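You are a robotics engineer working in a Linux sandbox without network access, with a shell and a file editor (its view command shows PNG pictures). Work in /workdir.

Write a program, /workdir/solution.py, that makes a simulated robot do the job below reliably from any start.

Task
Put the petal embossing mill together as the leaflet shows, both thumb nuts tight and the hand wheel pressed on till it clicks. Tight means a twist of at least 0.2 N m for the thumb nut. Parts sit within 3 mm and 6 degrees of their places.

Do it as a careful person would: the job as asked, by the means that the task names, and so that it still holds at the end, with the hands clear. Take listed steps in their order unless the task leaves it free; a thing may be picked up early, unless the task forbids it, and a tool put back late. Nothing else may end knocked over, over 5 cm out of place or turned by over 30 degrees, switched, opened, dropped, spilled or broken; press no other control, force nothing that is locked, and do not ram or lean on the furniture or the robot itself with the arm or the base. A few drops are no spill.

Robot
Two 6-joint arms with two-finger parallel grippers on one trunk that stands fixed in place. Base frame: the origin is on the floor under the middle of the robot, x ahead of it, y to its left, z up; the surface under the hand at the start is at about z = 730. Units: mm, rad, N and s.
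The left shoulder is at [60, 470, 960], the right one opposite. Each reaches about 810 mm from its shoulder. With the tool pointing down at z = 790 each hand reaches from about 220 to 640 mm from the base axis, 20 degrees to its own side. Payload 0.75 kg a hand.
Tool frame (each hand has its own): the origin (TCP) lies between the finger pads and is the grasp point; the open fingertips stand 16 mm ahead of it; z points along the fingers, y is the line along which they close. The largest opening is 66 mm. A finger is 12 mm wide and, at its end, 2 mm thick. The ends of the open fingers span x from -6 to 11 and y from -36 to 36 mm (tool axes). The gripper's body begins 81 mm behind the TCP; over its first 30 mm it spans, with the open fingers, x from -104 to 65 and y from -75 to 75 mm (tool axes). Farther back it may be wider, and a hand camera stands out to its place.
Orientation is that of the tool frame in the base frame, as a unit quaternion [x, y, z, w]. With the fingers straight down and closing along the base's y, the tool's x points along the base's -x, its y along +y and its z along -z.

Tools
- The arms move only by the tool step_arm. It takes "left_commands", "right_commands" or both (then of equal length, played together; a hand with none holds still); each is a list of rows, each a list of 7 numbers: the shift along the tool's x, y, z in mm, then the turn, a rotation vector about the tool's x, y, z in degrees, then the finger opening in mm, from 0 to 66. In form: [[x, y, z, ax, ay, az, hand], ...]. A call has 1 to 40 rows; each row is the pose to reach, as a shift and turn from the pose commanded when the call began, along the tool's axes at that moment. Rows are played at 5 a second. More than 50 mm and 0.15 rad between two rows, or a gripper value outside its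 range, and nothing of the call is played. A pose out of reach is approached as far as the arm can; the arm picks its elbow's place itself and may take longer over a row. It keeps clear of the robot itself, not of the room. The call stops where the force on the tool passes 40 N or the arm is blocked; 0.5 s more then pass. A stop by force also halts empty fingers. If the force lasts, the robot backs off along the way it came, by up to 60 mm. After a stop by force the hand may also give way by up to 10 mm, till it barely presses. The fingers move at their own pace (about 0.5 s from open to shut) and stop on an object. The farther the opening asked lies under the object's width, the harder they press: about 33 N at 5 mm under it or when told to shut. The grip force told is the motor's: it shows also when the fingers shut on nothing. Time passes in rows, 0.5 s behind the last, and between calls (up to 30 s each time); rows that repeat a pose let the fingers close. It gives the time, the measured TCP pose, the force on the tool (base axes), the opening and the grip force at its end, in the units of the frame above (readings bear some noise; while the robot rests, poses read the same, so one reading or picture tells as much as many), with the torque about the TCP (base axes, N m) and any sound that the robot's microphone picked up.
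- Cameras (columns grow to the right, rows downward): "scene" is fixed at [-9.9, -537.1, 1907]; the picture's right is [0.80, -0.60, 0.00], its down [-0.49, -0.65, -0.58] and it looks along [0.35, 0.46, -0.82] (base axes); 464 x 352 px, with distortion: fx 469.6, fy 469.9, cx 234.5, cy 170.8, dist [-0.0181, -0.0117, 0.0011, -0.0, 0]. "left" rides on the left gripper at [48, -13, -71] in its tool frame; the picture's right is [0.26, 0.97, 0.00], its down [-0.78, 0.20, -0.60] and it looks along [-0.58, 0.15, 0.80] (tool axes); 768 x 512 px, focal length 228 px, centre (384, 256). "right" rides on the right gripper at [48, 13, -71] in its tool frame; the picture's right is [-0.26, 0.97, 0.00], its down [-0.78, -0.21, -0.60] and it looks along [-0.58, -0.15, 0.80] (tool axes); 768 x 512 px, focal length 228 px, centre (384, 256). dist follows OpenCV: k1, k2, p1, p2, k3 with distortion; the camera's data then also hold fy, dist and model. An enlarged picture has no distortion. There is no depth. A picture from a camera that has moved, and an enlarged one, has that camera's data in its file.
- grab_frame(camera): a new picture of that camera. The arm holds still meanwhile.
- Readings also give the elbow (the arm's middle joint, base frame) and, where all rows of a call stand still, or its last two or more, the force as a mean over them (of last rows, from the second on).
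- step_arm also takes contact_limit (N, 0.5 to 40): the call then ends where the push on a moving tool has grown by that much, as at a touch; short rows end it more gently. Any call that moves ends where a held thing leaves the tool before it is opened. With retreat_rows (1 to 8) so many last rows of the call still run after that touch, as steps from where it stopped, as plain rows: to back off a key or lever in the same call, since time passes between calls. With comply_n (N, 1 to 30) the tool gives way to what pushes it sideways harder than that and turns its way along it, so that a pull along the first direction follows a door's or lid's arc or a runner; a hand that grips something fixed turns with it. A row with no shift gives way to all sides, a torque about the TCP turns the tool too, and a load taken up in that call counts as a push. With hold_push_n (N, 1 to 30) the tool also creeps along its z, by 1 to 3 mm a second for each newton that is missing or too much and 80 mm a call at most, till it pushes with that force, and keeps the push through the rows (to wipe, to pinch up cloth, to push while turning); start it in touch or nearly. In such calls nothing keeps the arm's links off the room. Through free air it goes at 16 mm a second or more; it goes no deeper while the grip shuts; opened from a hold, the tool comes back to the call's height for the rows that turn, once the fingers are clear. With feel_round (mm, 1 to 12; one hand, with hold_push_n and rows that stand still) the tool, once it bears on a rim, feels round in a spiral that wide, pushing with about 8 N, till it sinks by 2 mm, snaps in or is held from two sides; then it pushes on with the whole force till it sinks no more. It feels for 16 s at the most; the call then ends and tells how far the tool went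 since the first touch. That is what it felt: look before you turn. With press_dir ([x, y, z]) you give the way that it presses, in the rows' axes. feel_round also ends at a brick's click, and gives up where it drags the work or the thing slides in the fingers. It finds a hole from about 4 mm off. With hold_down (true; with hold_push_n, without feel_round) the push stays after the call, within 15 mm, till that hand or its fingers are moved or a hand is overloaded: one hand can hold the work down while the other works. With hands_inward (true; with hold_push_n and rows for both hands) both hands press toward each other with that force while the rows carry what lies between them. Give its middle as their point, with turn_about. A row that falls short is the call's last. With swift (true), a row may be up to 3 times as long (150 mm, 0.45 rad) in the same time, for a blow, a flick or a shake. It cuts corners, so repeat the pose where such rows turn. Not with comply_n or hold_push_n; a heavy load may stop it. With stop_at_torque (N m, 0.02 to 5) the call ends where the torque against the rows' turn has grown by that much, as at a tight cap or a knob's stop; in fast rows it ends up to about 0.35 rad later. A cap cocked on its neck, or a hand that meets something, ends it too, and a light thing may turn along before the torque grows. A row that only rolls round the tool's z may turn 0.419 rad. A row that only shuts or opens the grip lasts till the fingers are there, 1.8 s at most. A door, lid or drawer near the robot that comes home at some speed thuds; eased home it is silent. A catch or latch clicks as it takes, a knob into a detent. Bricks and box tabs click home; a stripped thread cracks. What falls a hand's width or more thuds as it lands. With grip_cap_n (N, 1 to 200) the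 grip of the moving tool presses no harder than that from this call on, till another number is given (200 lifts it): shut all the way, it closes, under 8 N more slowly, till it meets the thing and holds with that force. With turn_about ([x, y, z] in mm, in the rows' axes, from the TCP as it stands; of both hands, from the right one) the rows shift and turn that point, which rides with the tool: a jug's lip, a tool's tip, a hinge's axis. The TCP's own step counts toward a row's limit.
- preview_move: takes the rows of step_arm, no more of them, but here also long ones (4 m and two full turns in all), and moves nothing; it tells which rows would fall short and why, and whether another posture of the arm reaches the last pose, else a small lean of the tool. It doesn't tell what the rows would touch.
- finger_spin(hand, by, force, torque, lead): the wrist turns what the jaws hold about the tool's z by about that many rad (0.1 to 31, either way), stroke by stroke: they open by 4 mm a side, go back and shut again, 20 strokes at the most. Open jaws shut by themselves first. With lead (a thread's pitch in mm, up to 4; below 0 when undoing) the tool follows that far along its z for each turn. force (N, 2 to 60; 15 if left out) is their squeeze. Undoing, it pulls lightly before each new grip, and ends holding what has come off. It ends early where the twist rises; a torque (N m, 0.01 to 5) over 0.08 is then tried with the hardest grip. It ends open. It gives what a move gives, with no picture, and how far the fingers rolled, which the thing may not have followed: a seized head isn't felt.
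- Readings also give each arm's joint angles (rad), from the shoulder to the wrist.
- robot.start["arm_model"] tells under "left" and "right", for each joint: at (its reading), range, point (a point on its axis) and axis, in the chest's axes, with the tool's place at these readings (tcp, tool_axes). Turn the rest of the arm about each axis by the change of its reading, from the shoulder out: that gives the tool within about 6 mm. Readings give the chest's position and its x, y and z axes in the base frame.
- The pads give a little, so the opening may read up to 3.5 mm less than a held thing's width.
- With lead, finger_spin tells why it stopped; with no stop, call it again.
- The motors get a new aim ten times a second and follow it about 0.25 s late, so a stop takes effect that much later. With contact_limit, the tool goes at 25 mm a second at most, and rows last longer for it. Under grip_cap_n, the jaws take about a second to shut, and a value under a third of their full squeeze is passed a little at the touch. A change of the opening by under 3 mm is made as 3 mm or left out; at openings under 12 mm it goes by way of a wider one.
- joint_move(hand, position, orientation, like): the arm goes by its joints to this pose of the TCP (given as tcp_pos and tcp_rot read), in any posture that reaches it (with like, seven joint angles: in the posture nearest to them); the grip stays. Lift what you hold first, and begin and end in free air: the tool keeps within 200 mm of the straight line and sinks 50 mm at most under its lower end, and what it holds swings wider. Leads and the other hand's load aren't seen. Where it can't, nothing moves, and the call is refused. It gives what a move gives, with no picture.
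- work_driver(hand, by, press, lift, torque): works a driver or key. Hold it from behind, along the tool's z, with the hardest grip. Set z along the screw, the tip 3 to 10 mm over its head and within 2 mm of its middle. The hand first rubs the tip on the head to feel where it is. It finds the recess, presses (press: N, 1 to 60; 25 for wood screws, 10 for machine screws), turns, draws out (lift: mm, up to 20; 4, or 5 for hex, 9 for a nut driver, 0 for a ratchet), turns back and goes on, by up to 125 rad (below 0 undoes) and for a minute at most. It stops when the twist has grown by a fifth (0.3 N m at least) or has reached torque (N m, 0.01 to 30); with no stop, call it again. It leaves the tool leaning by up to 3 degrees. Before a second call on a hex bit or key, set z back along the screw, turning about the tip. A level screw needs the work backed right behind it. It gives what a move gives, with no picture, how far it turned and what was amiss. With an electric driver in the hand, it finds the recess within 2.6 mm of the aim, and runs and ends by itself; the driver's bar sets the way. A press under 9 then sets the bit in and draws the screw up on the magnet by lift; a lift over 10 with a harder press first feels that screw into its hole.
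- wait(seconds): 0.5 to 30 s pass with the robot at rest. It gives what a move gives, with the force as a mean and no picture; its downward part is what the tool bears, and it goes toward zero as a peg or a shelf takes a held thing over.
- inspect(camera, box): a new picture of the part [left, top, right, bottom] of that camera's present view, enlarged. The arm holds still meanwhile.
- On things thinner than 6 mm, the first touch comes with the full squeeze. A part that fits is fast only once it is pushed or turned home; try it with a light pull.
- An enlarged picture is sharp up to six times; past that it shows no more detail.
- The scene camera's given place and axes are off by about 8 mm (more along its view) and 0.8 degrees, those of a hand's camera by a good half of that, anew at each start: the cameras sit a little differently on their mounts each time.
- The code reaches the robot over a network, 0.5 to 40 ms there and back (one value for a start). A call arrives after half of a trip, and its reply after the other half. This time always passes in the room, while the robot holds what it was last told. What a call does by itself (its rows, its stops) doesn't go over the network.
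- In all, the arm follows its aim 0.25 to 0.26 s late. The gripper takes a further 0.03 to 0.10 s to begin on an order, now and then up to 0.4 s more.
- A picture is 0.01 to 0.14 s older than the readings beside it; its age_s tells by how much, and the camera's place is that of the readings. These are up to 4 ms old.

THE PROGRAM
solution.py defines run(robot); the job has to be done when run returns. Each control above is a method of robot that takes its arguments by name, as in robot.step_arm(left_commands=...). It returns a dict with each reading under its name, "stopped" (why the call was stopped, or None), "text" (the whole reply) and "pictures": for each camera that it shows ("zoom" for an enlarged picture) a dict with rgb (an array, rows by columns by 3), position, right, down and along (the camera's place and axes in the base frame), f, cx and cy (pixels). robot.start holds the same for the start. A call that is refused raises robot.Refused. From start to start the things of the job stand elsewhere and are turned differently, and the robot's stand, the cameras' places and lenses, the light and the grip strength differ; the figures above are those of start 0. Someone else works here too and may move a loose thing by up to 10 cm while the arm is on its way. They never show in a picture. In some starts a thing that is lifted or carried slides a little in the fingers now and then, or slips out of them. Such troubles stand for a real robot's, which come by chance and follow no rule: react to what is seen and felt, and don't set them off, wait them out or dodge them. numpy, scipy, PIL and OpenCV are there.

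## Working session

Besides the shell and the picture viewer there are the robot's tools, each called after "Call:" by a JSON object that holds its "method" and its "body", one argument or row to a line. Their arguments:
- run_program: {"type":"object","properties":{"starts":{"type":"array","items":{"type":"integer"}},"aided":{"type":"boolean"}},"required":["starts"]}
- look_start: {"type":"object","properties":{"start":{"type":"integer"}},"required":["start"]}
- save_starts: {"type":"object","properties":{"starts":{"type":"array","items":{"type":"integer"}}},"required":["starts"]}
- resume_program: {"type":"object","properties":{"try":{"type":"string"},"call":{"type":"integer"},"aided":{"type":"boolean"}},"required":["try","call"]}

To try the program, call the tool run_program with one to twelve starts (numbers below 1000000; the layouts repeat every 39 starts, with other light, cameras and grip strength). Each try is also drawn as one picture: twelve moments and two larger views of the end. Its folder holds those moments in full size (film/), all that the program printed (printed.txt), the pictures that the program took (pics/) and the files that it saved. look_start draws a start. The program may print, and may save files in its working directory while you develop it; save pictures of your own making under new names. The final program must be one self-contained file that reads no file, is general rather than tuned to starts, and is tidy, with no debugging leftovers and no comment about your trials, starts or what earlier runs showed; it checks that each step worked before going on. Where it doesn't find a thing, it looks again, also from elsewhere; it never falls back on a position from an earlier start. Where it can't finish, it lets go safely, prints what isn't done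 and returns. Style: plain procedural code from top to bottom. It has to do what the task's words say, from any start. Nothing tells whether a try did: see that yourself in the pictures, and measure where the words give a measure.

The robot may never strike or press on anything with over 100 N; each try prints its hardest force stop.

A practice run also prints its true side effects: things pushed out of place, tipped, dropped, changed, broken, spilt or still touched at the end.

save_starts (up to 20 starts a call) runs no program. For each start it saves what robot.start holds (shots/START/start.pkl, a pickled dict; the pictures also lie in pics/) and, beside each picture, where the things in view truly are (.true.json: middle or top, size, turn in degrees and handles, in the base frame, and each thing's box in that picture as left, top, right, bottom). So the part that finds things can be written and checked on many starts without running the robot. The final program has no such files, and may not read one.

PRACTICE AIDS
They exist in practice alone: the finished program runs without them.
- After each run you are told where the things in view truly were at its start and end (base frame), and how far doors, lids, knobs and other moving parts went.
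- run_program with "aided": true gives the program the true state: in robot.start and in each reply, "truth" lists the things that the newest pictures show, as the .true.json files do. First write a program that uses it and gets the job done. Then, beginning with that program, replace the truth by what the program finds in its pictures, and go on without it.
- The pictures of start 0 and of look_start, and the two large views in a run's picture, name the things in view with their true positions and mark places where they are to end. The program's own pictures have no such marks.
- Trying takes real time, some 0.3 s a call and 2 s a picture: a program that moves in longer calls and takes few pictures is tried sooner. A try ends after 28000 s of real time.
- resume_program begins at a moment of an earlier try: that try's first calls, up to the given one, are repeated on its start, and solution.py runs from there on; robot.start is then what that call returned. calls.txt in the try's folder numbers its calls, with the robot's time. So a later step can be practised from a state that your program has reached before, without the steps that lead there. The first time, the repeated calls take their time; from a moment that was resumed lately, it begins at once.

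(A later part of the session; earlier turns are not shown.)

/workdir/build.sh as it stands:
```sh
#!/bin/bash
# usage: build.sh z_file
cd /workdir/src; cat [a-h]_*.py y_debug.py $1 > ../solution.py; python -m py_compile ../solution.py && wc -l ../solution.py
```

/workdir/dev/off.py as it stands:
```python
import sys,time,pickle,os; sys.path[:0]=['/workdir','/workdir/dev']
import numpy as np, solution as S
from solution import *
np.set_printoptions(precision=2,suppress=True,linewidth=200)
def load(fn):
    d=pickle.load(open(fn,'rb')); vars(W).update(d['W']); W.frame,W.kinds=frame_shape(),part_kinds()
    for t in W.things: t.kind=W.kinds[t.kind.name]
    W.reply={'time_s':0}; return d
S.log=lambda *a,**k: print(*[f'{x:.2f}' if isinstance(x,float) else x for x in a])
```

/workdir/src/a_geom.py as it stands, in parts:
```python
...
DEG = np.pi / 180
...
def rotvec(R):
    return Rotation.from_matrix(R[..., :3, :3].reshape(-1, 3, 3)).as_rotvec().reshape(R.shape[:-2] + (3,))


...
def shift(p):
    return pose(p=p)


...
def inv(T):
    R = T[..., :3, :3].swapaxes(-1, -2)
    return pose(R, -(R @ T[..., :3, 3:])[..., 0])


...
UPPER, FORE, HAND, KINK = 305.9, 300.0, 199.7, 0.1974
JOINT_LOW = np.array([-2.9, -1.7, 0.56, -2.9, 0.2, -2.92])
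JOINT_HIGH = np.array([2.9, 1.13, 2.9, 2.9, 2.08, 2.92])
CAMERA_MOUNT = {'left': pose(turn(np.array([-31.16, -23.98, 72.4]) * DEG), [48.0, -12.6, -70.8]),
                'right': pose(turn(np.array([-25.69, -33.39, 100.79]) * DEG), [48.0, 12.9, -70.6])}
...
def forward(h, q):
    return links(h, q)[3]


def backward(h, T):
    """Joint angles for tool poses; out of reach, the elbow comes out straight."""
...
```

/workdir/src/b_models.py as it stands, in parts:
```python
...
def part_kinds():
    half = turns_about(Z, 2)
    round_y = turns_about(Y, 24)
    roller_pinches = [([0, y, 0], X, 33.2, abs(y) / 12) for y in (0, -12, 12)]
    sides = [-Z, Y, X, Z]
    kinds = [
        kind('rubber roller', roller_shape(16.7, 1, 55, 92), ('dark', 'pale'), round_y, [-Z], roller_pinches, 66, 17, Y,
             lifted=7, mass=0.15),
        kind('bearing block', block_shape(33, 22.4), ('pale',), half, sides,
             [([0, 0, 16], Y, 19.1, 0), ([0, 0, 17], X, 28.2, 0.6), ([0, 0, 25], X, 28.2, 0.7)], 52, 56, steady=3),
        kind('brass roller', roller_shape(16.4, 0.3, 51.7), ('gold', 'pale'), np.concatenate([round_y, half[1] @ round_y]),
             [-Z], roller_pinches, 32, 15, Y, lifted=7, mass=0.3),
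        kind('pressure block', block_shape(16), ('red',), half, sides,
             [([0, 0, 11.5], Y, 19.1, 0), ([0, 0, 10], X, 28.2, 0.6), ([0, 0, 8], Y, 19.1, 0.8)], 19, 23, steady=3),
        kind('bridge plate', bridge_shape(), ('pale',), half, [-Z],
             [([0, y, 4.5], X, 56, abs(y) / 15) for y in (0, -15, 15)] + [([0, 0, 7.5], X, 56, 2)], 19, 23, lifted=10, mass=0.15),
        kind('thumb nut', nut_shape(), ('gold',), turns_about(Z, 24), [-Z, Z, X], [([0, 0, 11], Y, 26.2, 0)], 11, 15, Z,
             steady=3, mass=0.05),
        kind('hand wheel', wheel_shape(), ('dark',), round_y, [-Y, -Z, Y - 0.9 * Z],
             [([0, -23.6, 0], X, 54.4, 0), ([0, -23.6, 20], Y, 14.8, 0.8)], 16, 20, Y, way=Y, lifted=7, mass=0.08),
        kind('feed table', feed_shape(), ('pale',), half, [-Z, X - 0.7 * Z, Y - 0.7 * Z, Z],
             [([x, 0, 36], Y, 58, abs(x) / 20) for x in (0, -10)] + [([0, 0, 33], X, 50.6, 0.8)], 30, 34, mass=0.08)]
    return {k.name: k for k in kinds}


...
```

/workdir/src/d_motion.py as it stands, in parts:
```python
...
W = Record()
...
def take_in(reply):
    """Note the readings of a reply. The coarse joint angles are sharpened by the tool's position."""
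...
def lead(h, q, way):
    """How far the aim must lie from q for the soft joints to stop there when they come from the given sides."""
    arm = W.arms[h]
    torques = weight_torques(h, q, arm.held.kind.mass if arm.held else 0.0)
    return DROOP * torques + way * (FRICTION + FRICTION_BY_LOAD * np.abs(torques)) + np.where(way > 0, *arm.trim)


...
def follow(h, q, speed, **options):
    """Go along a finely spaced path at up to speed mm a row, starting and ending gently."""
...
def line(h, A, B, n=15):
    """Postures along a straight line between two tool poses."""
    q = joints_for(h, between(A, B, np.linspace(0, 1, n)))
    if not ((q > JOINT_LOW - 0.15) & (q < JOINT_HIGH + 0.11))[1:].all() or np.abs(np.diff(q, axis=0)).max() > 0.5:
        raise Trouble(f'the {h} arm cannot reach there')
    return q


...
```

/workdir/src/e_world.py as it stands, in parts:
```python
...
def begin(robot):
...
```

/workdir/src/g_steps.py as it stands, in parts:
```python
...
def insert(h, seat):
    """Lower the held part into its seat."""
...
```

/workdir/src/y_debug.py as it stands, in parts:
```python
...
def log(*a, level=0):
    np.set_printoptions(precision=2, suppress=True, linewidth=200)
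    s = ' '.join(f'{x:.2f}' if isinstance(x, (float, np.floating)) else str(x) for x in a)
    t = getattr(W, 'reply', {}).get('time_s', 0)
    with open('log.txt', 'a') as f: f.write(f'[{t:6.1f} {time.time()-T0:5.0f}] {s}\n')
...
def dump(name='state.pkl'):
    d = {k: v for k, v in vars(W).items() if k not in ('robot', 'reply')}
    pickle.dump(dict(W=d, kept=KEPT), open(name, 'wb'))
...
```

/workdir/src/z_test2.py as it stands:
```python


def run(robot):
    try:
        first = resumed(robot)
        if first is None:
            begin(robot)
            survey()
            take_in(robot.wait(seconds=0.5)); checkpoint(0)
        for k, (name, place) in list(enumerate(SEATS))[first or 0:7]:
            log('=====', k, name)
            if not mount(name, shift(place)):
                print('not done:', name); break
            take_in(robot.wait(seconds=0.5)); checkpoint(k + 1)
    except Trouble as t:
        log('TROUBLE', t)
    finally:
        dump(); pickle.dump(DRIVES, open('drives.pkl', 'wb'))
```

```bash
cd /tmp && cat > /tmp/a.py <<'EOF'
import sys; sys.path.insert(0,"/workdir/dev")
from off import *
import json,glob
st=pickle.load(open('/workdir/shots/0/start.pkl','rb'))
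print([j['range'] for j in st['arm_model']['left']['joints']] if 'joints' in st['arm_model']['left'] else st['arm_model']['left'])
rows=[]
for s in range(20):
    seen={}
    for f in glob.glob(f'/workdir/shots/{s}/pics/*.true.json'):
        d=json.load(open(f)); d=d if isinstance(d,list) else d['things']
        for t in d: seen[(t['name'],tuple(t['centre']))]=t
    for t in seen.values():
        if t['name'] in('bearing block','pressure block','thumb nut','feed table'):
            c=np.array(t['centre']); r=min(np.hypot(c[0]-60,c[1]-470),np.hypot(c[0]-60,c[1]+470))
            rows.append((r,s,t['name'],c,t['yaw'],t['tilt']))
print(len(rows))
for r in sorted(rows,key=lambda r:-r[0])[:8]: print(r)
print()
for r in sorted(rows,key=lambda r:r[3][0])[:8]: print(r)
print()
for r in sorted(rows,key=lambda r:r[0])[:4]: print(r)
print()
for r in rows:
    if r[5]>3: print(r)
EOF
python /tmp/a.py | sed 's/np.float64//g; s/array//g'
```

```text
{'at': [0.69342, 0.07645, 0.0, 1.4111, -0.0014, 1.66696, 0.69202], 'range': [[-3.05433, 3.05433], [-1.81514, 1.22173], [0.0, 0.0], [0.03491, 3.10669], [-3.05433, 3.05433], [-1.8326, 2.19911], [-3.05433, 3.05433]], 'point': [[60.0, 470.0, -48.0], [60.0, 470.0, 0.0], [60.0, 470.0, 0.0], [123.3, 417.4, 294.6], [276.6, 290.0, 311.2], [353.2, 226.3, 319.5], [352.3, 227.3, 214.8]], 'axis': [[0.0, 0.0, -1.0], [0.6392, 0.7691, 0.0], [0.0, 0.0, 0.0], [0.6392, 0.7691, 0.0], [-0.7664, 0.6369, -0.0832], [0.6391, 0.7691, 0.0013], [0.0091, -0.0093, 0.9999]], 'slides': [False, False, False, False, False, False, False], 'tcp': [351.5, 228.2, 119.8], 'tool_axes': [[-1.0, 0.0004, 0.0083], [0.0005, 1.0, 0.0093], [-0.0083, 0.0093, -0.9999]]}
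139
((705.0730458612072), 0, 'pressure block', ([642., -72., 747.]), 106.0, 0)
((703.086054476975), 18, 'feed table', ([629.,  57., 761.]), 71.0, 0)
((686.2892975997804), 2, 'bearing block', ([572.,  13., 744.]), -97.0, 90)
((684.8861219210096), 3, 'pressure block', ([623., -80., 747.]), 99.0, 0)
((674.353764725904), 14, 'feed table', ([608.,  77., 761.]), 79.0, 0)
((662.206161251917), 5, 'pressure block', ([554.,  29., 747.]), 45.0, 0)
((656.1905211141045), 19, 'feed table', ([ 641., -165.,  761.]), -94.0, 0)
((647.114363926501), 18, 'bearing block', ([526., -21., 755.]), 76.0, 0)

((322.37400639629743), 4, 'pressure block', ([190., 175., 739.]), 139.0, 90)
((420.01904718714843), 16, 'pressure block', ([200.,  74., 744.]), -125.0, 22)
((327.53625753494833), 12, 'thumb nut', ([216., 182., 746.]), 155.0, 0)
((404.7171852046809), 2, 'pressure block', ([ 224., -100.,  747.]), 74.0, 0)
((394.03172461110285), 8, 'pressure block', ([ 241., -120.,  747.]), 28.0, 0)
((499.38462130906674), 10, 'thumb nut', ([252.,   9., 746.]), -39.0, 0)
((430.7261310856354), 12, 'pressure block', ([259.,  88., 747.]), 27.0, 0)
((455.82672146332095), 12, 'bearing block', ([273., -67., 755.]), 160.0, 0)

((238.07771840304585), 7, 'thumb nut', ([280., 379., 746.]), 40.0, 0)
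((278.4690287985362), 19, 'thumb nut', ([336., 433., 746.]), -84.0, 0)
((288.60006930006097), 12, 'bearing block', ([337., 389., 755.]), -23.0, 0)
((308.13146544940844), 16, 'thumb nut', ([368., 461., 746.]), 124.0, 0)

((381.13645850272576), 0, 'bearing block', ([331., 202., 739.]), -74.0, 90)
((509.37805213809514), 1, 'bearing block', ([289.,  15., 739.]), 122.0, 90)
((686.2892975997804), 2, 'bearing block', ([572.,  13., 744.]), -97.0, 90)
((493.1379117447775), 3, 'bearing block', ([296.,  37., 751.]), -57.0, 21)
((322.37400639629743), 4, 'pressure block', ([190., 175., 739.]), 139.0, 90)
((541.4443646396184), 10, 'bearing block', ([ 571., -291.,  739.]), 138.0, 90)
((336.68976818430343), 14, 'pressure block', ([ 292., -226.,  739.]), -37.0, 90)
((587.8715846169127), 15, 'bearing block', ([617., 282., 751.]), -71.0, 23)
((420.01904718714843), 16, 'pressure block', ([200.,  74., 744.]), -125.0, 22)
((333.7813655673426), 18, 'thumb nut', ([299., 237., 740.]), 111.0, 42)
((406.80830866637916), 19, 'pressure block', ([302., 143., 744.]), 98.0, 26)
```

```bash
cd /workdir && python - <<'EOF'
p='/workdir/src/a_geom.py'; s=open(p).read()
s=s.replace('''JOINT_LOW = np.array([-2.9, -1.7, 0.56, -2.9, 0.2, -2.92])
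JOINT_HIGH = np.array([2.9, 1.13, 2.9, 2.9, 2.08, 2.92])
''','''LIMIT_LOW = np.array([-3.03, -1.79, 0.3, -3.03, 0.04, -3.04])
LIMIT_HIGH = np.array([3.03, 1.215, 3.08, 3.03, 2.18, 3.04])
JOINT_LOW = LIMIT_LOW + [0.1, 0.1, 0.22, 0.1, 0.15, 0.1]
JOINT_HIGH = LIMIT_HIGH - [0.1, 0.03, 0.1, 0.1, 0.08, 0.1]
''')
open(p,'w').write(s)
p='/workdir/src/d_motion.py'; s=open(p).read()
s=s.replace("((q > JOINT_LOW - 0.15) & (q < JOINT_HIGH + 0.11))","((q > LIMIT_LOW) & (q < LIMIT_HIGH))")
open(p,'w').write(s)
p='/workdir/src/b_models.py'; s=open(p).read()
s=s.replace("([0, 0, 25], X, 28.2, 0.7)], 52","([0, 0, 25], X, 28.2, 0.7), ([0, 7, 16.5], Z, 33, 1.5),\n              ([0, -7, 16.5], Z, 33, 1.5)], 52")
s=s.replace("([0, 0, 8], Y, 19.1, 0.8)], 19","([0, 0, 8], Y, 19.1, 0.8), ([0, 0, 8], Z, 16, 1)],\n             19")
open(p,'w').write(s)
EOF
./build.sh z_test2.py
```

```text
1657 ../solution.py
```

Call:
{"method": "run_program", "body": {
  "starts": [9,7,12]
}}

```text
start 9: the program ran to its end; ended at 1310 s after 1122 calls; force stops 0; side effects: mill bearing1 is still touched; picture: runs/010_start9/film.png
truly, at the start (base frame, mm): rubber roller middle [340.0, 310.0, 763.0], turned 133.0 degrees; brass vein roller middle [340.0, -260.0, 763.0], turned 179.0 degrees; bearing block middle [278.0, 31.0, 755.0], turned 55.0 degrees; pressure block middle [586.0, 162.0, 747.0], turned -1.0 degrees; bearing block middle [490.0, 185.0, 755.0], turned -168.0 degrees; pressure block middle [347.0, 54.0, 747.0], turned 105.0 degrees; bridge plate middle [520.0, 300.0, 753.0], turned -90.0 degrees; feed table middle [542.0, -126.0, 761.0], turned 126.0 degrees; thumb nut middle [293.0, 191.0, 746.0], turned 139.0 degrees; thumb nut middle [575.0, -238.0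, 746.0], turned -167.0 degrees; hand wheel middle [500.0, -306.0, 773.0], turned 90.0 degrees; mill frame middle [446.0, 30.0, 806.0], turned -90.0 degrees; purple craft board middle [430.0, 30.0, 751.0], turned -90.0 degrees
truly, at the end (base frame, mm): rubber roller middle [460.0, 38.0, 797.0], turned 0.0 degrees; bearing block middle [278.0, 31.0, 755.0], turned 55.0 degrees; pressure block middle [586.0, 162.0, 747.0], turned -1.0 degrees; bearing block middle [458.0, 90.0, 889.0], turned 83.0 degrees; pressure block middle [347.0, 54.0, 747.0], turned 105.0 degrees; bridge plate middle [520.0, 300.0, 753.0], turned -90.0 degrees; feed table middle [542.0, -126.0, 761.0], turned 126.0 degrees; thumb nut middle [293.0, 191.0, 746.0], turned 139.0 degrees; thumb nut middle [575.0, -238.0, 746.0], turned -167.0 degrees; hand wheel middle [500.0, -307.0, 773.0], turned 90.0 degrees; mill frame middle [446.0, 30.0, 806.0], turned -90.0 degrees; purple craft board middle [430.0, 30.0, 751.0], turned -90.0 degrees; embossing mill leaflet middle [748.0, -54.0, 863.0], turned -88.0 degrees; teal painting shirt middle [522.0, -729.0, 762.0], its own corners (two of the hem, then the upper outer ends) [[601.0, -725.0, 731.0], [529.0, -733.0, 731.0], [473.0, -631.0, 731.0], [577.0, -806.0, 731.0]], the middle of its top edge [438.0, -707.0, 735.0], 20% lying open
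not done: bearing block

start 7: the program ran to its end; ended at 1325 s after 1167 calls; force stops 0; side effects: mill bearing0 is still touched; picture: runs/010_start7/film.png
truly, at the start (base frame, mm): rubber roller middle [340.0, 310.0, 763.0], turned 124.0 degrees; brass vein roller middle [340.0, -260.0, 763.0], turned -173.0 degrees; bearing block middle [441.0, 380.0, 755.0], turned -82.0 degrees; pressure block middle [392.0, 235.0, 747.0], turned -61.0 degrees; bearing block middle [444.0, -100.0, 755.0], turned 45.0 degrees; pressure block middle [564.0, -294.0, 747.0], turned -130.0 degrees; bridge plate middle [520.0, 300.0, 753.0], turned -90.0 degrees; feed table middle [336.0, 34.0, 761.0], turned -9.0 degrees; thumb nut middle [280.0, 379.0, 746.0], turned 40.0 degrees; thumb nut middle [578.0, -197.0, 746.0], turned 38.0 degrees; hand wheel middle [500.0, -306.0, 773.0], turned 90.0 degrees; mill frame middle [446.0, 30.0, 806.0], turned -90.0 degrees; purple craft board middle [430.0, 30.0, 751.0], turned -90.0 degrees; embossing mill leaflet middle [742.0, -21.0, 863.0], turned -86.0 degrees
truly, at the end (base frame, mm): rubber roller middle [457.0, 21.0, 797.0], turned 1.0 degrees; brass vein roller middle [339.0, -260.0, 763.0], turned 170.0 degrees; bearing block middle [454.0, 96.0, 890.0], turned -89.0 degrees; pressure block middle [391.0, 235.0, 747.0], turned -61.0 degrees; bearing block middle [443.0, -100.0, 755.0], turned 45.0 degrees; pressure block middle [563.0, -294.0, 747.0], turned -130.0 degrees; bridge plate middle [519.0, 300.0, 753.0], turned -90.0 degrees; thumb nut middle [279.0, 379.0, 746.0], turned 40.0 degrees; thumb nut middle [577.0, -197.0, 746.0], turned 38.0 degrees; hand wheel middle [499.0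, -307.0, 773.0], turned 90.0 degrees; mill frame middle [444.0, 31.0, 806.0], turned -89.0 degrees; purple craft board middle [429.0, 30.0, 751.0], turned -90.0 degrees; embossing mill leaflet middle [742.0, -21.0, 863.0], turned -86.0 degrees; teal painting shirt middle [522.0, -729.0, 762.0], its own corners (two of the hem, then the upper outer ends) [[601.0, -725.0, 731.0], [529.0, -733.0, 731.0], [473.0, -631.0, 731.0], [577.0, -806.0, 731.0]], the middle of its top edge [438.0, -707.0, 735.0], 20% lying open
not done: bearing block

start 12: the program ran to its end; ended at 121 s after 76 calls; force stops 0; side effects: none; picture: runs/010_start12/film.png
truly, at the start (base frame, mm): rubber roller middle [290.0, 361.0, 763.0], turned 113.0 degrees; brass vein roller middle [290.0, -210.0, 763.0], turned 172.0 degrees; bearing block middle [337.0, 389.0, 755.0], turned -23.0 degrees; pressure block middle [259.0, 88.0, 747.0], turned 27.0 degrees; bearing block middle [273.0, -67.0, 755.0], turned 160.0 degrees; pressure block middle [291.0, 33.0, 747.0], turned 128.0 degrees; bridge plate middle [470.0, 350.0, 753.0], turned -90.0 degrees; feed table middle [371.0, -251.0, 761.0], turned -162.0 degrees; thumb nut middle [416.0, -47.0, 746.0], turned 151.0 degrees; thumb nut middle [216.0, 182.0, 746.0], turned 155.0 degrees; hand wheel middle [450.0, -256.0, 773.0], turned 90.0 degrees; mill frame middle [396.0, 80.0, 806.0], turned -90.0 degrees; purple craft board middle [380.0, 80.0, 751.0], turned -90.0 degrees; embossing mill leaflet middle [689.0, 57.0, 863.0], turned -94.0 degrees
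truly, at the end (base frame, mm): rubber roller middle [410.0, 70.0, 797.0], turned 0.0 degrees; brass vein roller middle [290.0, -210.0, 763.0], turned 162.0 degrees; bearing block middle [337.0, 389.0, 755.0], turned -23.0 degrees; pressure block middle [259.0, 88.0, 747.0], turned 27.0 degrees; bearing block middle [273.0, -67.0, 755.0], turned 160.0 degrees; pressure block middle [291.0, 33.0, 747.0], turned 128.0 degrees; bridge plate middle [470.0, 350.0, 753.0], turned -90.0 degrees; feed table middle [371.0, -251.0, 761.0], turned -162.0 degrees; thumb nut middle [216.0, 182.0, 746.0], turned 155.0 degrees; hand wheel middle [450.0, -256.0, 773.0], turned 90.0 degrees; mill frame middle [396.0, 80.0, 806.0], turned -90.0 degrees; purple craft board middle [380.0, 80.0, 751.0], turned -90.0 degrees; embossing mill leaflet middle [689.0, 57.0, 863.0], turned -94.0 degrees; teal painting shirt middle [472.0, -679.0, 762.0], its own corners (two of the hem, then the upper outer ends) [[551.0, -674.0, 731.0], [479.0, -683.0, 731.0], [423.0, -581.0, 731.0], [527.0, -756.0, 731.0]], the middle of its top edge [388.0, -657.0, 735.0], 20% lying open
not done: bearing block
```

```bash
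cd /workdir; cat > dev/lg.sh <<'EOF'
#!/bin/bash
# lg.sh run pattern_from nlines
grep -A${3:-60} -m1 -- "$2" /workdir/runs/$1/log.txt | grep -v '  frame \(left\|right\)' | sed 's/  */ /g; s/np.float64//g' | cut -c1-170
EOF
chmod +x dev/lg.sh; dev/lg.sh 010_start9 '===== 0' 130
```

```text
[ 98.4 147] ===== 0 rubber roller
[ 98.4 148] direct rubber roller ('left', (0.9391956285128273)) seat [0.27 0.3 ]
[ 98.4 148] pick plan left 0.94 width 33.20 tool z [ 0.09 0.26 -0.96] x [-0.01 0.97 0.26] q [ 0.66 0.38 2.16 -0.33 0.73 -0.63]
[ 109.2 159] show 25 v35 again 0.69 0.69
[ 109.2 159] seen again [-0.43 3.89 -3.39] [-1.14 0.01 -0.11]
[ 110.9 162] show 26 v36 again 0.70 0.70
[ 110.9 162] seen again [-0.01 0.08 -0.24] [-0.4 0.01 -0.11]
[ 113.9 164] arrive [0.63 0.82 0.78] [0.36 0.06 0.28]
[ 115.7 166] arrive [-1.95 -1.25 0.53] [-0.57 -0.04 -0.26]
[ 117.4 168] arrive [ 1.24 -0.74 0.04] [-0.07 -0.27 -0.05]
[ 119.1 170] arrive [-1.91 0.28 -1.17] [-0.04 0.32 -0.19]
[ 120.8 171] arrive [ 0.59 0.8 -0.04] [ 0.15 -0.12 0.22]
[ 122.2 173] advance [ 1.05 2.76 -11.63] miss [-0.15 0.08 -1. ] [-0.33 -0.05 -0.1 ] force [ 3.9 -3.6 4.6]
[ 123.3 175] gripped 33.00 of 33.20 32.70
[ 125.0 179] show 27 v37 grip 0.70
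[ 125.0 179] grip 0.70 [ 0.09 -0.16 0.3 ] [ 0.01 0.6 -0.04] opening 33.00
[ 125.0 179] bring 0.27 tool z [ 0.25 -0.26 -0.93] x [-0.07 -0.97 0.25] q [0.82 0.76 1.29 0.01 0.72 2.36]
[ 132.4 192] show 28 v39 frame 0.83
[ 132.4 192] frame seen True
[ 132.4 192] show 29 v38 grip 0.82
[ 132.4 192] grip 0.82 [-0.14 0.04 -0.3 ] [ 0.04 0.54 -0.14] opening 33.00
[ 132.4 192] show 30 v38 aim
[ 135.6 196] arrive [0.4 0.68 0.7 ] [ 0.2 -0. -0.09]
[ 138.3 201] advance [ 0. 0. -51.] miss [ 1.29 0.53 -0.66] [-0.29 -0.32 0.24] force [ 2.9 -4.7 2.7]
[ 138.3 203] show 31 v41 frame 0.82
[ 138.3 203] frame seen True
[ 138.3 203] show 32 v40 grip 0.84
[ 138.3 203] grip 0.84 [ 0.07 -0. -0.09] [ 0.01 0.23 -0.03] opening 33.00
[ 138.3 203] show 33 v40 aim
[ 140.3 206] arrive [ 0.77 -0.27 2.89] [-0.52 -0.22 -0.08]
[ 142.0 209] arrive [-0.01 -0.04 3.47] [-0.07 -0.18 0.45]
[ 143.7 211] arrive [ 0.5 -1.8 2.86] [-0.42 -0.29 0.04]
[ 145.5 214] arrive [-0.54 -0.53 0.87] [ 0.01 -0.05 -0.02]
[ 146.6 216] advance [ 0. 0. -5.] miss [-0.46 -0.23 -3.14] [0.14 0.05 0.01] force [ 4. -4. 1.6]
[ 146.6 218] show 34 v43 frame 0.84
[ 146.6 218] frame seen True
[ 146.6 218] show 35 v42 grip 0.85
[ 146.6 218] grip 0.85 [-0.03 -0.05 -0.04] [-0. 0. 0.01] opening 33.00
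[ 146.6 218] show 36 v42 aim
[ 146.6 218] pushed 1.86 of 17 left [ -0.32 -0.38 -15.26] [0.06 0.03 0.05]
[ 147.8 222] show 37 v45 frame 0.85
[ 147.8 222] frame seen True
[ 147.8 222] show 38 v44 grip 0.82
[ 147.8 222] grip 0.82 [ 0.12 0.1 -0.02] [-0. 0.05 0.01] opening 33.00
[ 147.8 222] show 39 v44 aim
[ 149.9 225] arrive [-0.3 -2.22 1.87] [-0.3 -0.08 0.14]
[ 151.7 227] arrive [-0.11 -1.55 1.45] [-0.12 -0.19 -0.03]
[ 153.4 230] arrive [-0.41 1.77 -2.24] [ 0.1 0.17 -0.07]
[ 155.2 232] arrive [-0.12 2.15 -1.07] [ 0.37 0.12 -0.16]
[ 156.9 235] arrive [-1.3 1.03 -2.3 ] [ 0.18 0.07 -0. ]
[ 158.6 239] arrive [ 1.36 -1.86 3.53] [-0.38 0.04 0.29]
[ 160.3 242] arrive [-0.73 0.5 -1.31] [0.05 0.03 0.16]
[ 161.5 243] advance [ 0. 0. -5.] miss [-0.11 -0.33 -2.57] [ 0.33 0.13 -0.08] force [ 1.8 -1.6 0.9]
[ 162.7 245] advance [ 0. 0. -5.] miss [ 0.5 -0.18 -5.28] [ 0.21 0.05 -0.43] force [-2.6 3.6 2.7]
[ 162.7 247] show 40 v47 frame 0.84
[ 162.7 248] frame seen True
[ 162.7 248] show 41 v46 grip 0.85
[ 162.7 248] grip 0.85 [-0.12 -0.1 0.02] [-0. 0.01 0.02] opening 33.00
[ 162.7 248] show 42 v46 aim
[ 162.7 248] pushed 4.72 of 17 left [ 0.4 -0.41 -12.32] [ 0.23 0.01 -0.43]
[ 164.1 253] show 43 v49 frame 0.84
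[ 164.1 253] frame seen True
[ 164.1 253] show 44 v48 grip 0.85
[ 164.1 253] grip 0.85 [0.03 0.01 0.07] [ 0. -0.02 -0.01] opening 33.00
[ 164.1 253] show 45 v48 aim
[ 166.2 256] arrive [0.72 0.34 1.15] [-0.08 -0.22 -0.08]
[ 168.0 259] arrive [ 1.54 -1.91 3.71] [-0.49 -0.23 -0.04]
[ 169.7 262] arrive [ 0.55 0.16 -0.69] [ 0.3 0.05 -0.2 ]
[ 170.8 264] advance [ 0. 0. -5.] miss [ 0.47 0.59 -5.63] [ 0.26 0.36 -0.17] force [ 4.4 -4.8 1. ]
[ 170.8 266] show 46 v51 frame 0.83
[ 170.8 266] frame seen True
[ 170.8 266] show 47 v50 grip 0.85
[ 170.8 266] grip 0.85 [-0.05 0.01 0.03] [-0. -0.08 0. ] opening 33.00
[ 170.8 266] show 48 v50 aim
[ 170.8 266] pushed -0.63 of 17 left [ 0.39 0.7 -17.52] [ 0.21 0.33 -0.21]
[ 172.1 270] show 49 v53 frame 0.85
[ 172.1 270] frame seen True
[ 172.1 270] show 50 v52 grip 0.84
[ 172.1 270] grip 0.84 [ 0.03 0. -0.05] [-0.01 0.09 0.03] opening 33.00
[ 172.1 270] show 51 v52 aim
[ 174.2 273] arrive [-0.01 0.68 -2.12] [0.2 0.16 0.21]
[ 175.9 276] arrive [-1.48 -0.39 -3.23] [ 0.16 0.14 -0.36]
[ 177.6 279] arrive [-0.85 -0.62 -1.53] [0.2 0.12 0.13]
[ 179.3 281] arrive [ 1.08 -1.03 -0.09] [-0.17 0.05 0.03]
[ 181.1 283] arrive [ 1.36 -1.29 -1.28] [-0.17 -0.1 -0.11]
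[ 182.8 286] arrive [-2. 1.56 -3.41] [ 0.51 0.28 -0.08]
[ 184.5 288] arrive [-0.85 1.58 -1.95] [0.27 0.42 0.02]
[ 186.2 291] arrive [ 1.46 -0.28 0.79] [-0.12 -0.05 -0.02]
[ 187.4 293] advance [ 0. 0. -5.] miss [ 1.61 -0.25 -0.93] [-0.21 -0.15 -0. ] force [-9.4 10.1 2.6]
[ 188.5 296] advance [ 0. 0. -5.] miss [ 0.8 0.96 -1.03] [-0.1 0.05 0.1 ] force [-3.5 4.1 3.1]
[ 189.6 298] advance [ 0. 0. -5.] miss [ 0.29 1.55 -2.27] [0.07 0.08 0.08] force [ 1.9 -0.7 3.1]
[ 190.7 300] advance [ 0. 0. -5.] miss [-0.08 1.63 -3.3 ] [0.04 0.17 0.14] force [-0.3 -0.2 5.5]
[ 190.7 302] show 52 v55 frame 0.85
[ 190.7 302] frame seen True
[ 190.7 302] show 53 v54 grip 0.85
[ 190.7 302] grip 0.85 [-0.08 0.01 0.02] [ 0.02 0.01 -0.09] opening 33.00
[ 190.7 302] show 54 v54 aim
[ 190.7 302] pushed 16.70 of 17 left [-0.11 1.41 -0.3 ] [-0.06 0.17 0.08]
[ 195.1 309] show 55 v57 frame 0.83
[ 195.1 309] frame seen True
[ 195.1 309] show 56 v56 seat 0.76
[ 195.1 309] seat rubber roller 0.76 [ 0.09 -0.75 0.92] [-0.31 0. 0.01]
[ 196.4 310] CHECKPOINT 1 time 196.40
[ 196.4 310] ===== 1 bearing block
[ 196.4 310] direct bearing block ('left', (0.7995623538294914)) seat [0.41 inf]
[ 196.4 310] pick plan left 0.80 width 19.10 tool z [ 0. -0. -1.] x [ 0.19 -0.98 0. ] q [0.56 0.8 1.34 0.04 1. 2.32]
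[ 199.8 315] show 57 v58 again 0.82 0.82
[ 199.8 315] seen again [ 1.21 -2.15 1.06] [ 0.16 0.31 -0.11]
[ 201.5 318] show 58 v59 again 0.88 0.88
[ 201.5 318] seen again [-0.26 -0.06 -0.3 ] [ 0.03 -0. -0.07]
[ 204.5 321] arrive [-0.26 0.83 -0.84] [ 0.46 0.04 -0.05]
[ 205.8 322] advance [ -0.04 0.03 -12. ] miss [ 1.77 -2.38 1.62] [-0.49 -0.6 -0.01] force [-5.3 2.8 4.2]
[ 207.0 324] gripped 17.70 of 19.10 33.10
[ 208.7 328] show 59 v60 grip 0.77
[ 208.7 328] grip 0.77 [ 0.23 0.07 -0.16] [ 0.05 -0.07 0.05] opening 17.70
[ 208.7 328] bring 0.60 tool z [ 0.01 0.01 -1. ] x [-1. 0.01 -0.01] q [0.74 0.85 1.01 0.04 1.28 0.72]
[ 213.6 336] show 60 v62 frame 0.80
[ 213.6 336] frame seen True
[ 213.6 336] show 61 v61 grip 0.71
[ 213.6 336] grip 0.71 [ 0.09 -0.03 -0.05] [ 0.1 0.03 -0.05] opening 17.70
```

```bash
cd /tmp && cat > /tmp/a.py <<'EOF'
import sys; sys.path.insert(0,"/workdir/dev")
from off import *
D=pickle.load(open('/workdir/runs/010_start9/drives.pkl','rb'))
for d in D:
    if 139<d['t']<192 and d['learn']!=0.3: print(round(d['t'],1),d['learn'],d['way'].astype(int),'aim-q',(d['aim']-d['q'])/DEG,'goal-q',(d['goal']-d['q'])/DEG, d['force'])
EOF
python /tmp/a.py; cd /workdir;  dev/lg.sh 010_start9 '213.6' 60 | grep -v "show\|frame seen"; dev/lg.sh 010_start12 '===== 1' 20
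```

```text
140.3 0.9 [ 1  1  1 -1 -1  1] aim-q [-0.09 -1.02  0.14  0.07 -0.28 -0.33] goal-q [-0.12 -0.41  0.32  0.31 -0.45 -0.34] [-2.   3.5  1.7]
142.0 0.5 [ 1  1  1 -1 -1  1] aim-q [ 0.02 -1.38  0.18 -0.34 -0.07  0.45] goal-q [ 0.09 -0.4   0.08 -0.38  0.17  0.75] [ 6.  -7.1  0.8]
143.7 0.5 [ 1  1  1 -1 -1  1] aim-q [ 0.05 -1.39  0.07 -0.14 -0.38  0.12] goal-q [ 0.07 -0.21 -0.08  0.02 -0.22  0.12] [ 8.5 -8.3  0.1]
145.5 0.5 [ 1  1  1 -1 -1  1] aim-q [ 0.1  -1.38  0.1  -0.24 -0.2   0.18] goal-q [ 0.1  -0.09 -0.01 -0.09  0.07  0.12] [ 7.1 -5.6  1.5]
146.6 0.0 [ 1  1  1 -1 -1  1] aim-q [ 0.09 -0.99  0.07 -0.32 -0.4   0.27] goal-q [ 0.08  0.34 -0.03 -0.12 -0.17  0.15] [ 4.  -4.   1.6]
147.8 0.0 [ 1 -1 -1  1  1 -1] aim-q [-0.01 -3.19 -0.42  0.42 -0.23 -0.21] goal-q [-0.1  -0.37  0.38  0.25 -0.32 -0.08] [ 3.8 -2.8 -7.4]
149.9 0.9 [ 1  1  1 -1 -1  1] aim-q [ 0.21 -1.37 -0.15 -0.15 -0.21  0.42] goal-q [ 0.16 -0.04 -0.26  0.04  0.02  0.3 ] [ 6.2 -6.6 -1.3]
151.7 0.5 [ 1  1  1 -1 -1  1] aim-q [ 0.34 -1.4  -0.3  -0.29 -0.21  0.57] goal-q [ 0.14 -0.04 -0.17 -0.14 -0.    0.18] [-3.7  4.1 -2.9]
153.4 0.5 [ 1  1  1 -1 -1  1] aim-q [ 0.14 -1.4   0.23 -0.06 -0.47  0.2 ] goal-q [-0.13 -0.01  0.45  0.17 -0.26 -0.28] [-5.4  5.5 -2. ]
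155.2 0.5 [ 1  1  1 -1 -1  1] aim-q [ 0.09 -1.43  0.23 -0.2  -0.18  0.07] goal-q [-0.11 -0.04  0.22 -0.06  0.17 -0.28] [ 1.2 -0.9 -0.3]
156.9 0.5 [ 1  1  1 -1 -1  1] aim-q [ 0.2  -1.42  0.57 -0.3  -0.52  0.33] goal-q [ 0.06 -0.01  0.45 -0.13 -0.26  0.13] [ 1.4 -0.6  0.5]
158.6 0.5 [ 1  1  1 -1 -1  1] aim-q [ 0.14 -1.43 -0.31  0.04  0.03  0.39] goal-q [-0.04 -0.02 -0.65  0.28  0.42  0.13] [ 0.   1.3 -1.9]
160.3 0.5 [ 1  1  1 -1 -1  1] aim-q [ 0.21 -1.43  0.33 -0.23 -0.38  0.63] goal-q [ 0.05 -0.01  0.28 -0.13 -0.2   0.3 ] [ 7.7 -7.5  0.2]
161.5 0.0 [ 1  1  1 -1 -1  1] aim-q [ 0.22 -0.98 -0.21 -0.32  0.01  0.51] goal-q [ 0.07  0.45 -0.4  -0.16  0.29  0.04] [ 1.8 -1.6  0.9]
162.7 0.0 [ 1  1  1 -1 -1  1] aim-q [ 0.1  -0.75 -0.04 -0.06 -0.55 -0.09] goal-q [-0.05  0.68 -0.23  0.1  -0.27 -0.57] [-2.6  3.6  2.7]
164.1 0.0 [ 1 -1 -1  1  1 -1] aim-q [-0.02 -3.41 -0.32  0.07 -0.03 -0.24] goal-q [-0.12 -0.6   0.48 -0.09 -0.12 -0.11] [-0.4  1.6 -9.7]
166.2 0.9 [ 1  1  1 -1 -1  1] aim-q [ 0.13 -1.6   0.33 -0.26 -0.45  0.38] goal-q [-0.05 -0.17  0.14 -0.09 -0.17 -0.1 ] [ 8.1 -7.9  0.5]
168.0 0.5 [ 1  1  1 -1 -1  1] aim-q [ 0.08 -1.73 -0.06  0.01 -0.44  0.17] goal-q [-0.05 -0.15 -0.37  0.25 -0.   -0.21] [-0.3  2.2 -2.6]
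169.7 0.5 [ 1  1  1 -1 -1  1] aim-q [ 0.08 -1.42 -0.26 -0.2  -0.04  0.07] goal-q [-0.03  0.24 -0.38 -0.08  0.39 -0.21] [ 8.8 -8.4 -0.4]
170.8 0.0 [ 1  1  1 -1 -1  1] aim-q [-0.03 -0.82 -0.37  0.13 -0.24 -0.3 ] goal-q [-0.14  0.72 -0.3   0.29  0.01 -0.47] [ 4.4 -4.8  1. ]
172.1 0.0 [ 1 -1 -1 -1  1  1] aim-q [-0.02 -2.94 -0.84 -0.04 -0.24  0.21] goal-q [ 0.01 -0.13 -0.04 -0.17 -0.33  0.52] [ 0.7 -2.3 -8.3]
174.2 0.9 [ 1  1  1 -1 -1  1] aim-q [ 0.08 -1.3  -0.13 -0.27 -0.14  0.43] goal-q [-0.02  0.24 -0.07 -0.11  0.1   0.25] [ 8.3 -7.2  0.1]
175.9 0.5 [ 1  1  1 -1 -1  1] aim-q [ 0.18 -1.06 -0.01 -0.14 -0.33  0.08] goal-q [ 0.1   0.27  0.12  0.12 -0.18 -0.32] [ 5.5 -7.4  0.9]
177.6 0.5 [ 1  1  1 -1 -1  1] aim-q [ 0.28 -0.95 -0.27 -0.39 -0.04  0.61] goal-q [ 0.15  0.24 -0.2  -0.19  0.2   0.37] [ 5.7 -6.5  1.5]
179.3 0.5 [ 1  1  1 -1 -1  1] aim-q [ 0.14 -0.82 -0.6  -0.08 -0.05  0.28] goal-q [-0.06  0.24 -0.43  0.22  0.09 -0.15] [-1.3  2.1 -1.1]
181.1 0.5 [ 1  1  1 -1 -1  1] aim-q [ 0.13 -0.57 -0.78 -0.08 -0.28  0.15] goal-q [-0.04  0.37 -0.39  0.11 -0.18 -0.2 ] [-10.1  12.    0.3]
182.8 0.5 [ 1  1  1 -1 -1  1] aim-q [ 0.24 -0.64 -0.24 -0.3  -0.08  0.34] goal-q [ 0.09  0.12  0.34 -0.17  0.11  0.08] [ 4.3 -2.6  1.4]
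184.5 0.5 [ 1  1  1 -1 -1  1] aim-q [ 0.1  -0.61 -0.3   0.02  0.14  0.09] goal-q [-0.09  0.09  0.11  0.24  0.27 -0.2 ] [ 4.4 -4.3  2.5]
186.2 0.5 [ 1  1  1 -1 -1  1] aim-q [ 0.03 -0.56 -0.66  0.02  0.09 -0.01] goal-q [-0.12  0.09 -0.31  0.12  0.09 -0.2 ] [0.  0.3 2.6]
187.4 0.0 [ 1  1  1 -1 -1  1] aim-q [ 0.02 -0.42 -0.62  0.05 -0.3  -0.09] goal-q [-0.13  0.19 -0.11  0.09 -0.35 -0.18] [-9.4 10.1  2.6]
188.5 0.0 [ 1  1  1 -1 -1  1] aim-q [-0.01 -0.57 -0.35  0.13 -0.2  -0.06] goal-q [-0.16  0.04  0.15  0.17 -0.24 -0.15] [-3.5  4.1  3.1]
189.6 0.0 [ 1  1  1 -1 -1  1] aim-q [ 0.02 -0.52 -0.22 -0.01 -0.23  0.03] goal-q [-0.13  0.09  0.29  0.03 -0.28 -0.07] [ 1.9 -0.7  3.1]
190.7 0.0 [ 1  1  1 -1 -1  1] aim-q [ 0.02 -0.46 -0.14  0.09 -0.34  0.05] goal-q [-0.13  0.16  0.37  0.12 -0.39 -0.04] [-0.3 -0.2  5.5]
[ 213.6 336] grip 0.71 [ 0.09 -0.03 -0.05] [ 0.1 0.03 -0.05] opening 17.70
[ 217.0 340] arrive [ 0.16 -2.31 4.58] [-0.42 -0.24 -0.21]
[ 218.7 342] arrive [ 1.35 -1.56 -0.8 ] [ 0.21 -0.14 0.36]
[ 220.4 345] arrive [ 1.24 -0.42 1.18] [-0.34 -0.29 0.07]
[ 220.4 347] grip 0.71 [ 0.04 -0.05 -0.07] [-0.1 -0.07 0.15] opening 17.70
[ 222.5 349] arrive [-0.36 0.73 -0.95] [-0.1 0.09 -0.32]
[ 224.2 351] arrive [-0.31 2.13 0.19] [0.41 0.08 0.22]
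[ 225.9 353] arrive [-0.16 -0.59 0.01] [0.23 0.07 0.15]
[ 227.1 355] advance [ 0. 0. -5.9] miss [ 0.69 -1.39 0.9 ] [-0.38 -0.35 0.23] force [-13.6 11.6 -0.3]
[ 228.2 356] advance [ 0. 0. -5.9] miss [-0.62 0.68 -1.91] [-0.06 0.01 0.3 ] force [ 0.9 -0.1 4.5]
[ 229.3 358] advance [ 0. 0. -5.9] miss [-0.75 0.56 -2.24] [0.08 0.16 0.29] force [ 4.5 -5.1 4.7]
[ 230.4 359] advance [ 0. 0. -5.9] miss [-0.81 0.72 -1.97] [0.05 0.13 0.3 ] force [ 4.3 -4.2 5.8]
[ 231.6 362] advance [ 0. 0. -5.9] miss [-0.26 0.27 -1.43] [0.03 0.1 0.3 ] force [ 3.4 -3.9 4.3]
[ 232.7 363] advance [ 0. 0. -5.9] miss [-0.53 -0.25 -1.35] [-0.2 0.17 -0.03] force [ 3.2 -1. 4.4]
[ 233.8 365] advance [ 0. 0. -5.9] miss [-0.83 0.44 -3.78] [-0.16 0.19 -0. ] force [ 5. -4. 5.1]
[ 233.8 367] grip 0.78 [ 0.07 0.02 -0.02] [-0.07 0.23 -0.06] opening 17.70
[ 233.8 367] pushed 37.52 of 56 left [ -0.82 0.43 -18. ] [-0.1 -0.02 -0.1 ]
[ 236.6 374] grip 0.71 [-0.1 -0.01 0.04] [ 0.08 -0.15 -0.05] opening 17.70
[ 238.7 376] arrive [-0.77 -0.88 -2.69] [-0.1 0.3 0.15]
[ 240.4 378] arrive [1.77 1.18 2.62] [-0.17 -0.33 0.06]
[ 242.1 380] arrive [1.02 0.4 0.87] [-0.05 -0.28 0.04]
[ 243.8 382] arrive [-1.76 1.14 -2.48] [ 0.08 0.43 -0.13]
[ 245.6 385] arrive [ 0.17 -0.79 0.51] [ 0.26 -0.13 -0.06]
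[ 246.7 387] advance [ 0. 0. -5.9] miss [-0.58 -0.55 0.84] [ 0.07 -0.17 -0.04] force [-5.8 6.5 1.3]
[ 247.8 389] advance [ 0. 0. -5.9] miss [-1.01 -0.01 -1.2 ] [ 0.17 -0.07 -0.03] force [ 6.1 -5.4 6.2]
[ 248.9 391] advance [ 0. 0. -5.9] miss [-0.98 0.14 -1.22] [ 0.11 -0.13 -0.02] force [ 2.5 -2.1 4.5]
[ 250.0 393] advance [ 0. 0. -5.9] miss [-0.29 0.34 -0.43] [ 0.15 -0.07 0.05] force [ 4.6 -3.5 6.1]
[ 251.2 394] advance [ 0. 0. -5.9] miss [-0.52 0.44 -0.9 ] [ 0.13 -0.09 0.04] force [ 5.4 -4.1 4.9]
[ 252.3 396] advance [ 0. 0. -5.9] miss [-0.23 0.24 1.95] [-0.13 -0.36 0.04] force [-4.4 4.5 2.9]
[ 253.4 398] advance [ 0. 0. -5.9] miss [-0.85 0.97 -1.88] [ 0.04 -0.19 0.04] force [ 2.7 -2. 5.3]
[ 254.5 401] advance [ 0. 0. -5.9] miss [-0.67 0.66 -0.31] [-0.15 -0.31 -0.34] force [ 1.5 -1.8 4.9]
[ 255.7 403] advance [ 0. 0. -5.9] miss [-0.76 0.79 -2.36] [-0.06 -0.22 -0.34] force [ 4. -3.9 5.8]
[ 256.8 406] advance [ 0. 0. -5.9] miss [-0.57 1.11 -4.94] [-0.05 -0.03 -0.22] force [ 8.5 -6.6 12.9]
[ 256.8 408] grip 0.77 [ 0.2 -0.02 -0.24] [-0.11 0.4 0.14] opening 17.70
[ 256.8 408] pushed 54.06 of 56 left [-0.28 0.84 -1.69] [-0.05 -0.43 -0.09]
[ 120.6 183] ===== 1 bearing block
[ 120.6 184] direct bearing block None seat [0.42 inf]
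[ 120.6 184] TROUBLE there is no way to take the bearing block
[ 120.6 184] direct bearing block None seat [0.42 inf]
[ 120.6 185] TROUBLE there is no way to take the bearing block
[ 120.6 185] direct bearing block None seat [0.42 inf]
[ 120.6 185] TROUBLE there is no way to take the bearing block
[ 120.6 186] direct bearing block None seat [0.42 inf]
[ 120.6 186] TROUBLE there is no way to take the bearing block
[ 120.6 186] direct bearing block None seat [0.42 inf]
[ 120.6 186] TROUBLE there is no way to take the bearing block
[ 120.6 187] direct bearing block None seat [0.42 inf]
[ 120.6 187] TROUBLE there is no way to take the bearing block
[ 120.6 187] direct bearing block None seat [0.42 inf]
[ 120.6 187] TROUBLE there is no way to take the bearing block
[ 120.6 188] direct bearing block None seat [0.42 inf]
[ 120.6 188] TROUBLE there is no way to take the bearing block
[ 120.6 188] direct bearing block None seat [0.42 inf]
[ 120.6 189] TROUBLE there is no way to take the bearing block
[ 120.6 189] direct bearing block None seat [0.42 inf]
[ 120.6 189] TROUBLE there is no way to take the bearing block
```

```bash
cd /workdir && cat > src/z_exp5.py <<'EOF'


def rec(h, r, tag):
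    arm = W.arms[h]
    DATA.append(dict(tag=tag, aim=arm.aim, q=arm.q.copy(), qr=np.delete(r[h + '_joint angles'], 2), p=np.array(r[h + '_tcp_pos']), f=arm.force, m=np.array(r[h + '_wrist_torque']), t=r['time_s'], text=r['text']))
    pickle.dump(DATA, open('data.pkl', 'wb'))

def raw(h, aims, tag):
    arm = W.arms[h]
    steps = inv(forward(h, arm.aim)) @ forward(h, np.array(aims))
    rows = np.c_[steps[:, :3, 3], rotvec(steps) / DEG, np.full(len(steps), arm.fingers)]
    r = take_in(W.robot.step_arm(**{h + '_commands': rows.tolist()}))
    arm.aim = np.array(aims[-1]); rec(h, r, tag)

def jm(h, aim, tag):
    T = forward(h, aim); W.arms[h].aim = aim
    rec(h, take_in(W.robot.joint_move(hand=h, position=T[:3, 3].tolist(), like=np.insert(aim, 2, 0).tolist(), orientation=Rotation.from_matrix(T[:3, :3]).as_quat().tolist())), tag)

DATA = []
def run(robot):
    begin(robot)
    h = 'left'
    arm = W.arms[h]
    q0 = np.array([0.5, 0.6, 1.29, 0.01, 0.9, 1.3])
    follow(h, np.linspace(arm.q, q0, 20), 40)
    s = np.array([1, 1, 1, -1, -1, 1])
    end = q0 + lead(h, q0, s)
    back = q0 + lead(h, q0, -s) - s * 0.9 * DEG
    for k in range(8):
        raw(h, [back] * 3 + list(np.linspace(end - s * 0.9 * DEG, end, 6)), 'A')
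        raw(h, [end] * 2, 'Ahold')
    for k in range(6):
        raw(h, [back] * 3 + [end] * 3, 'jump')
    for k in range(6):
        raw(h, [back] * 3 + list(np.linspace(end - s * 0.9 * DEG, end, 20)), 'veryslow')
    for k in range(6):
        jm(h, back, 'jmback'); jm(h, end, 'jm')
    for k in range(20):
        raw(h, [backward(h, shift(-1.0 * Z) @ forward(h, arm.aim))], 'down1')
    for k in range(10):
        raw(h, [backward(h, shift(-2.0 * i * Z) @ forward(h, arm.aim)) for i in (1, 2, 3)], 'down6')
EOF
./build.sh z_exp5.py
```

```text
1680 ../solution.py
```

Call:
{"method": "run_program", "body": {
  "starts": [9]
}}

```text
start 9: the program ran to its end; ended at 109 s after 73 calls; force stops 0; side effects: none; picture: runs/011_start9/film.png
truly, at the start (base frame, mm): rubber roller middle [340.0, 310.0, 763.0], turned 133.0 degrees; brass vein roller middle [340.0, -260.0, 763.0], turned 179.0 degrees; bearing block middle [278.0, 31.0, 755.0], turned 55.0 degrees; pressure block middle [586.0, 162.0, 747.0], turned -1.0 degrees; bearing block middle [490.0, 185.0, 755.0], turned -168.0 degrees; pressure block middle [347.0, 54.0, 747.0], turned 105.0 degrees; bridge plate middle [520.0, 300.0, 753.0], turned -90.0 degrees; feed table middle [542.0, -126.0, 761.0], turned 126.0 degrees; thumb nut middle [293.0, 191.0, 746.0], turned 139.0 degrees; thumb nut middle [575.0, -238.0, 746.0], turned -167.0 degrees; hand wheel middle [500.0, -306.0, 773.0], turned 90.0 degrees; mill frame middle [446.0, 30.0, 806.0], turned -90.0 degrees; purple craft board middle [430.0, 30.0, 751.0], turned -90.0 degrees
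truly, at the end (base frame, mm): rubber roller middle [340.0, 310.0, 763.0], turned 133.0 degrees; brass vein roller middle [340.0, -260.0, 763.0], turned 179.0 degrees; bearing block middle [278.0, 31.0, 755.0], turned 55.0 degrees; pressure block middle [586.0, 162.0, 747.0], turned -1.0 degrees; bearing block middle [490.0, 185.0, 755.0], turned -168.0 degrees; pressure block middle [347.0, 54.0, 747.0], turned 105.0 degrees; bridge plate middle [520.0, 300.0, 753.0], turned -90.0 degrees; feed table middle [542.0, -126.0, 761.0], turned 126.0 degrees; thumb nut middle [293.0, 191.0, 746.0], turned 139.0 degrees; thumb nut middle [575.0, -238.0, 746.0], turned -167.0 degrees; hand wheel middle [500.0, -306.0, 773.0], turned 90.0 degrees; mill frame middle [446.0, 30.0, 806.0], turned -90.0 degrees; purple craft board middle [430.0, 30.0, 751.0], turned -90.0 degrees; embossing mill leaflet middle [748.0, -54.0, 863.0], turned -88.0 degrees
```

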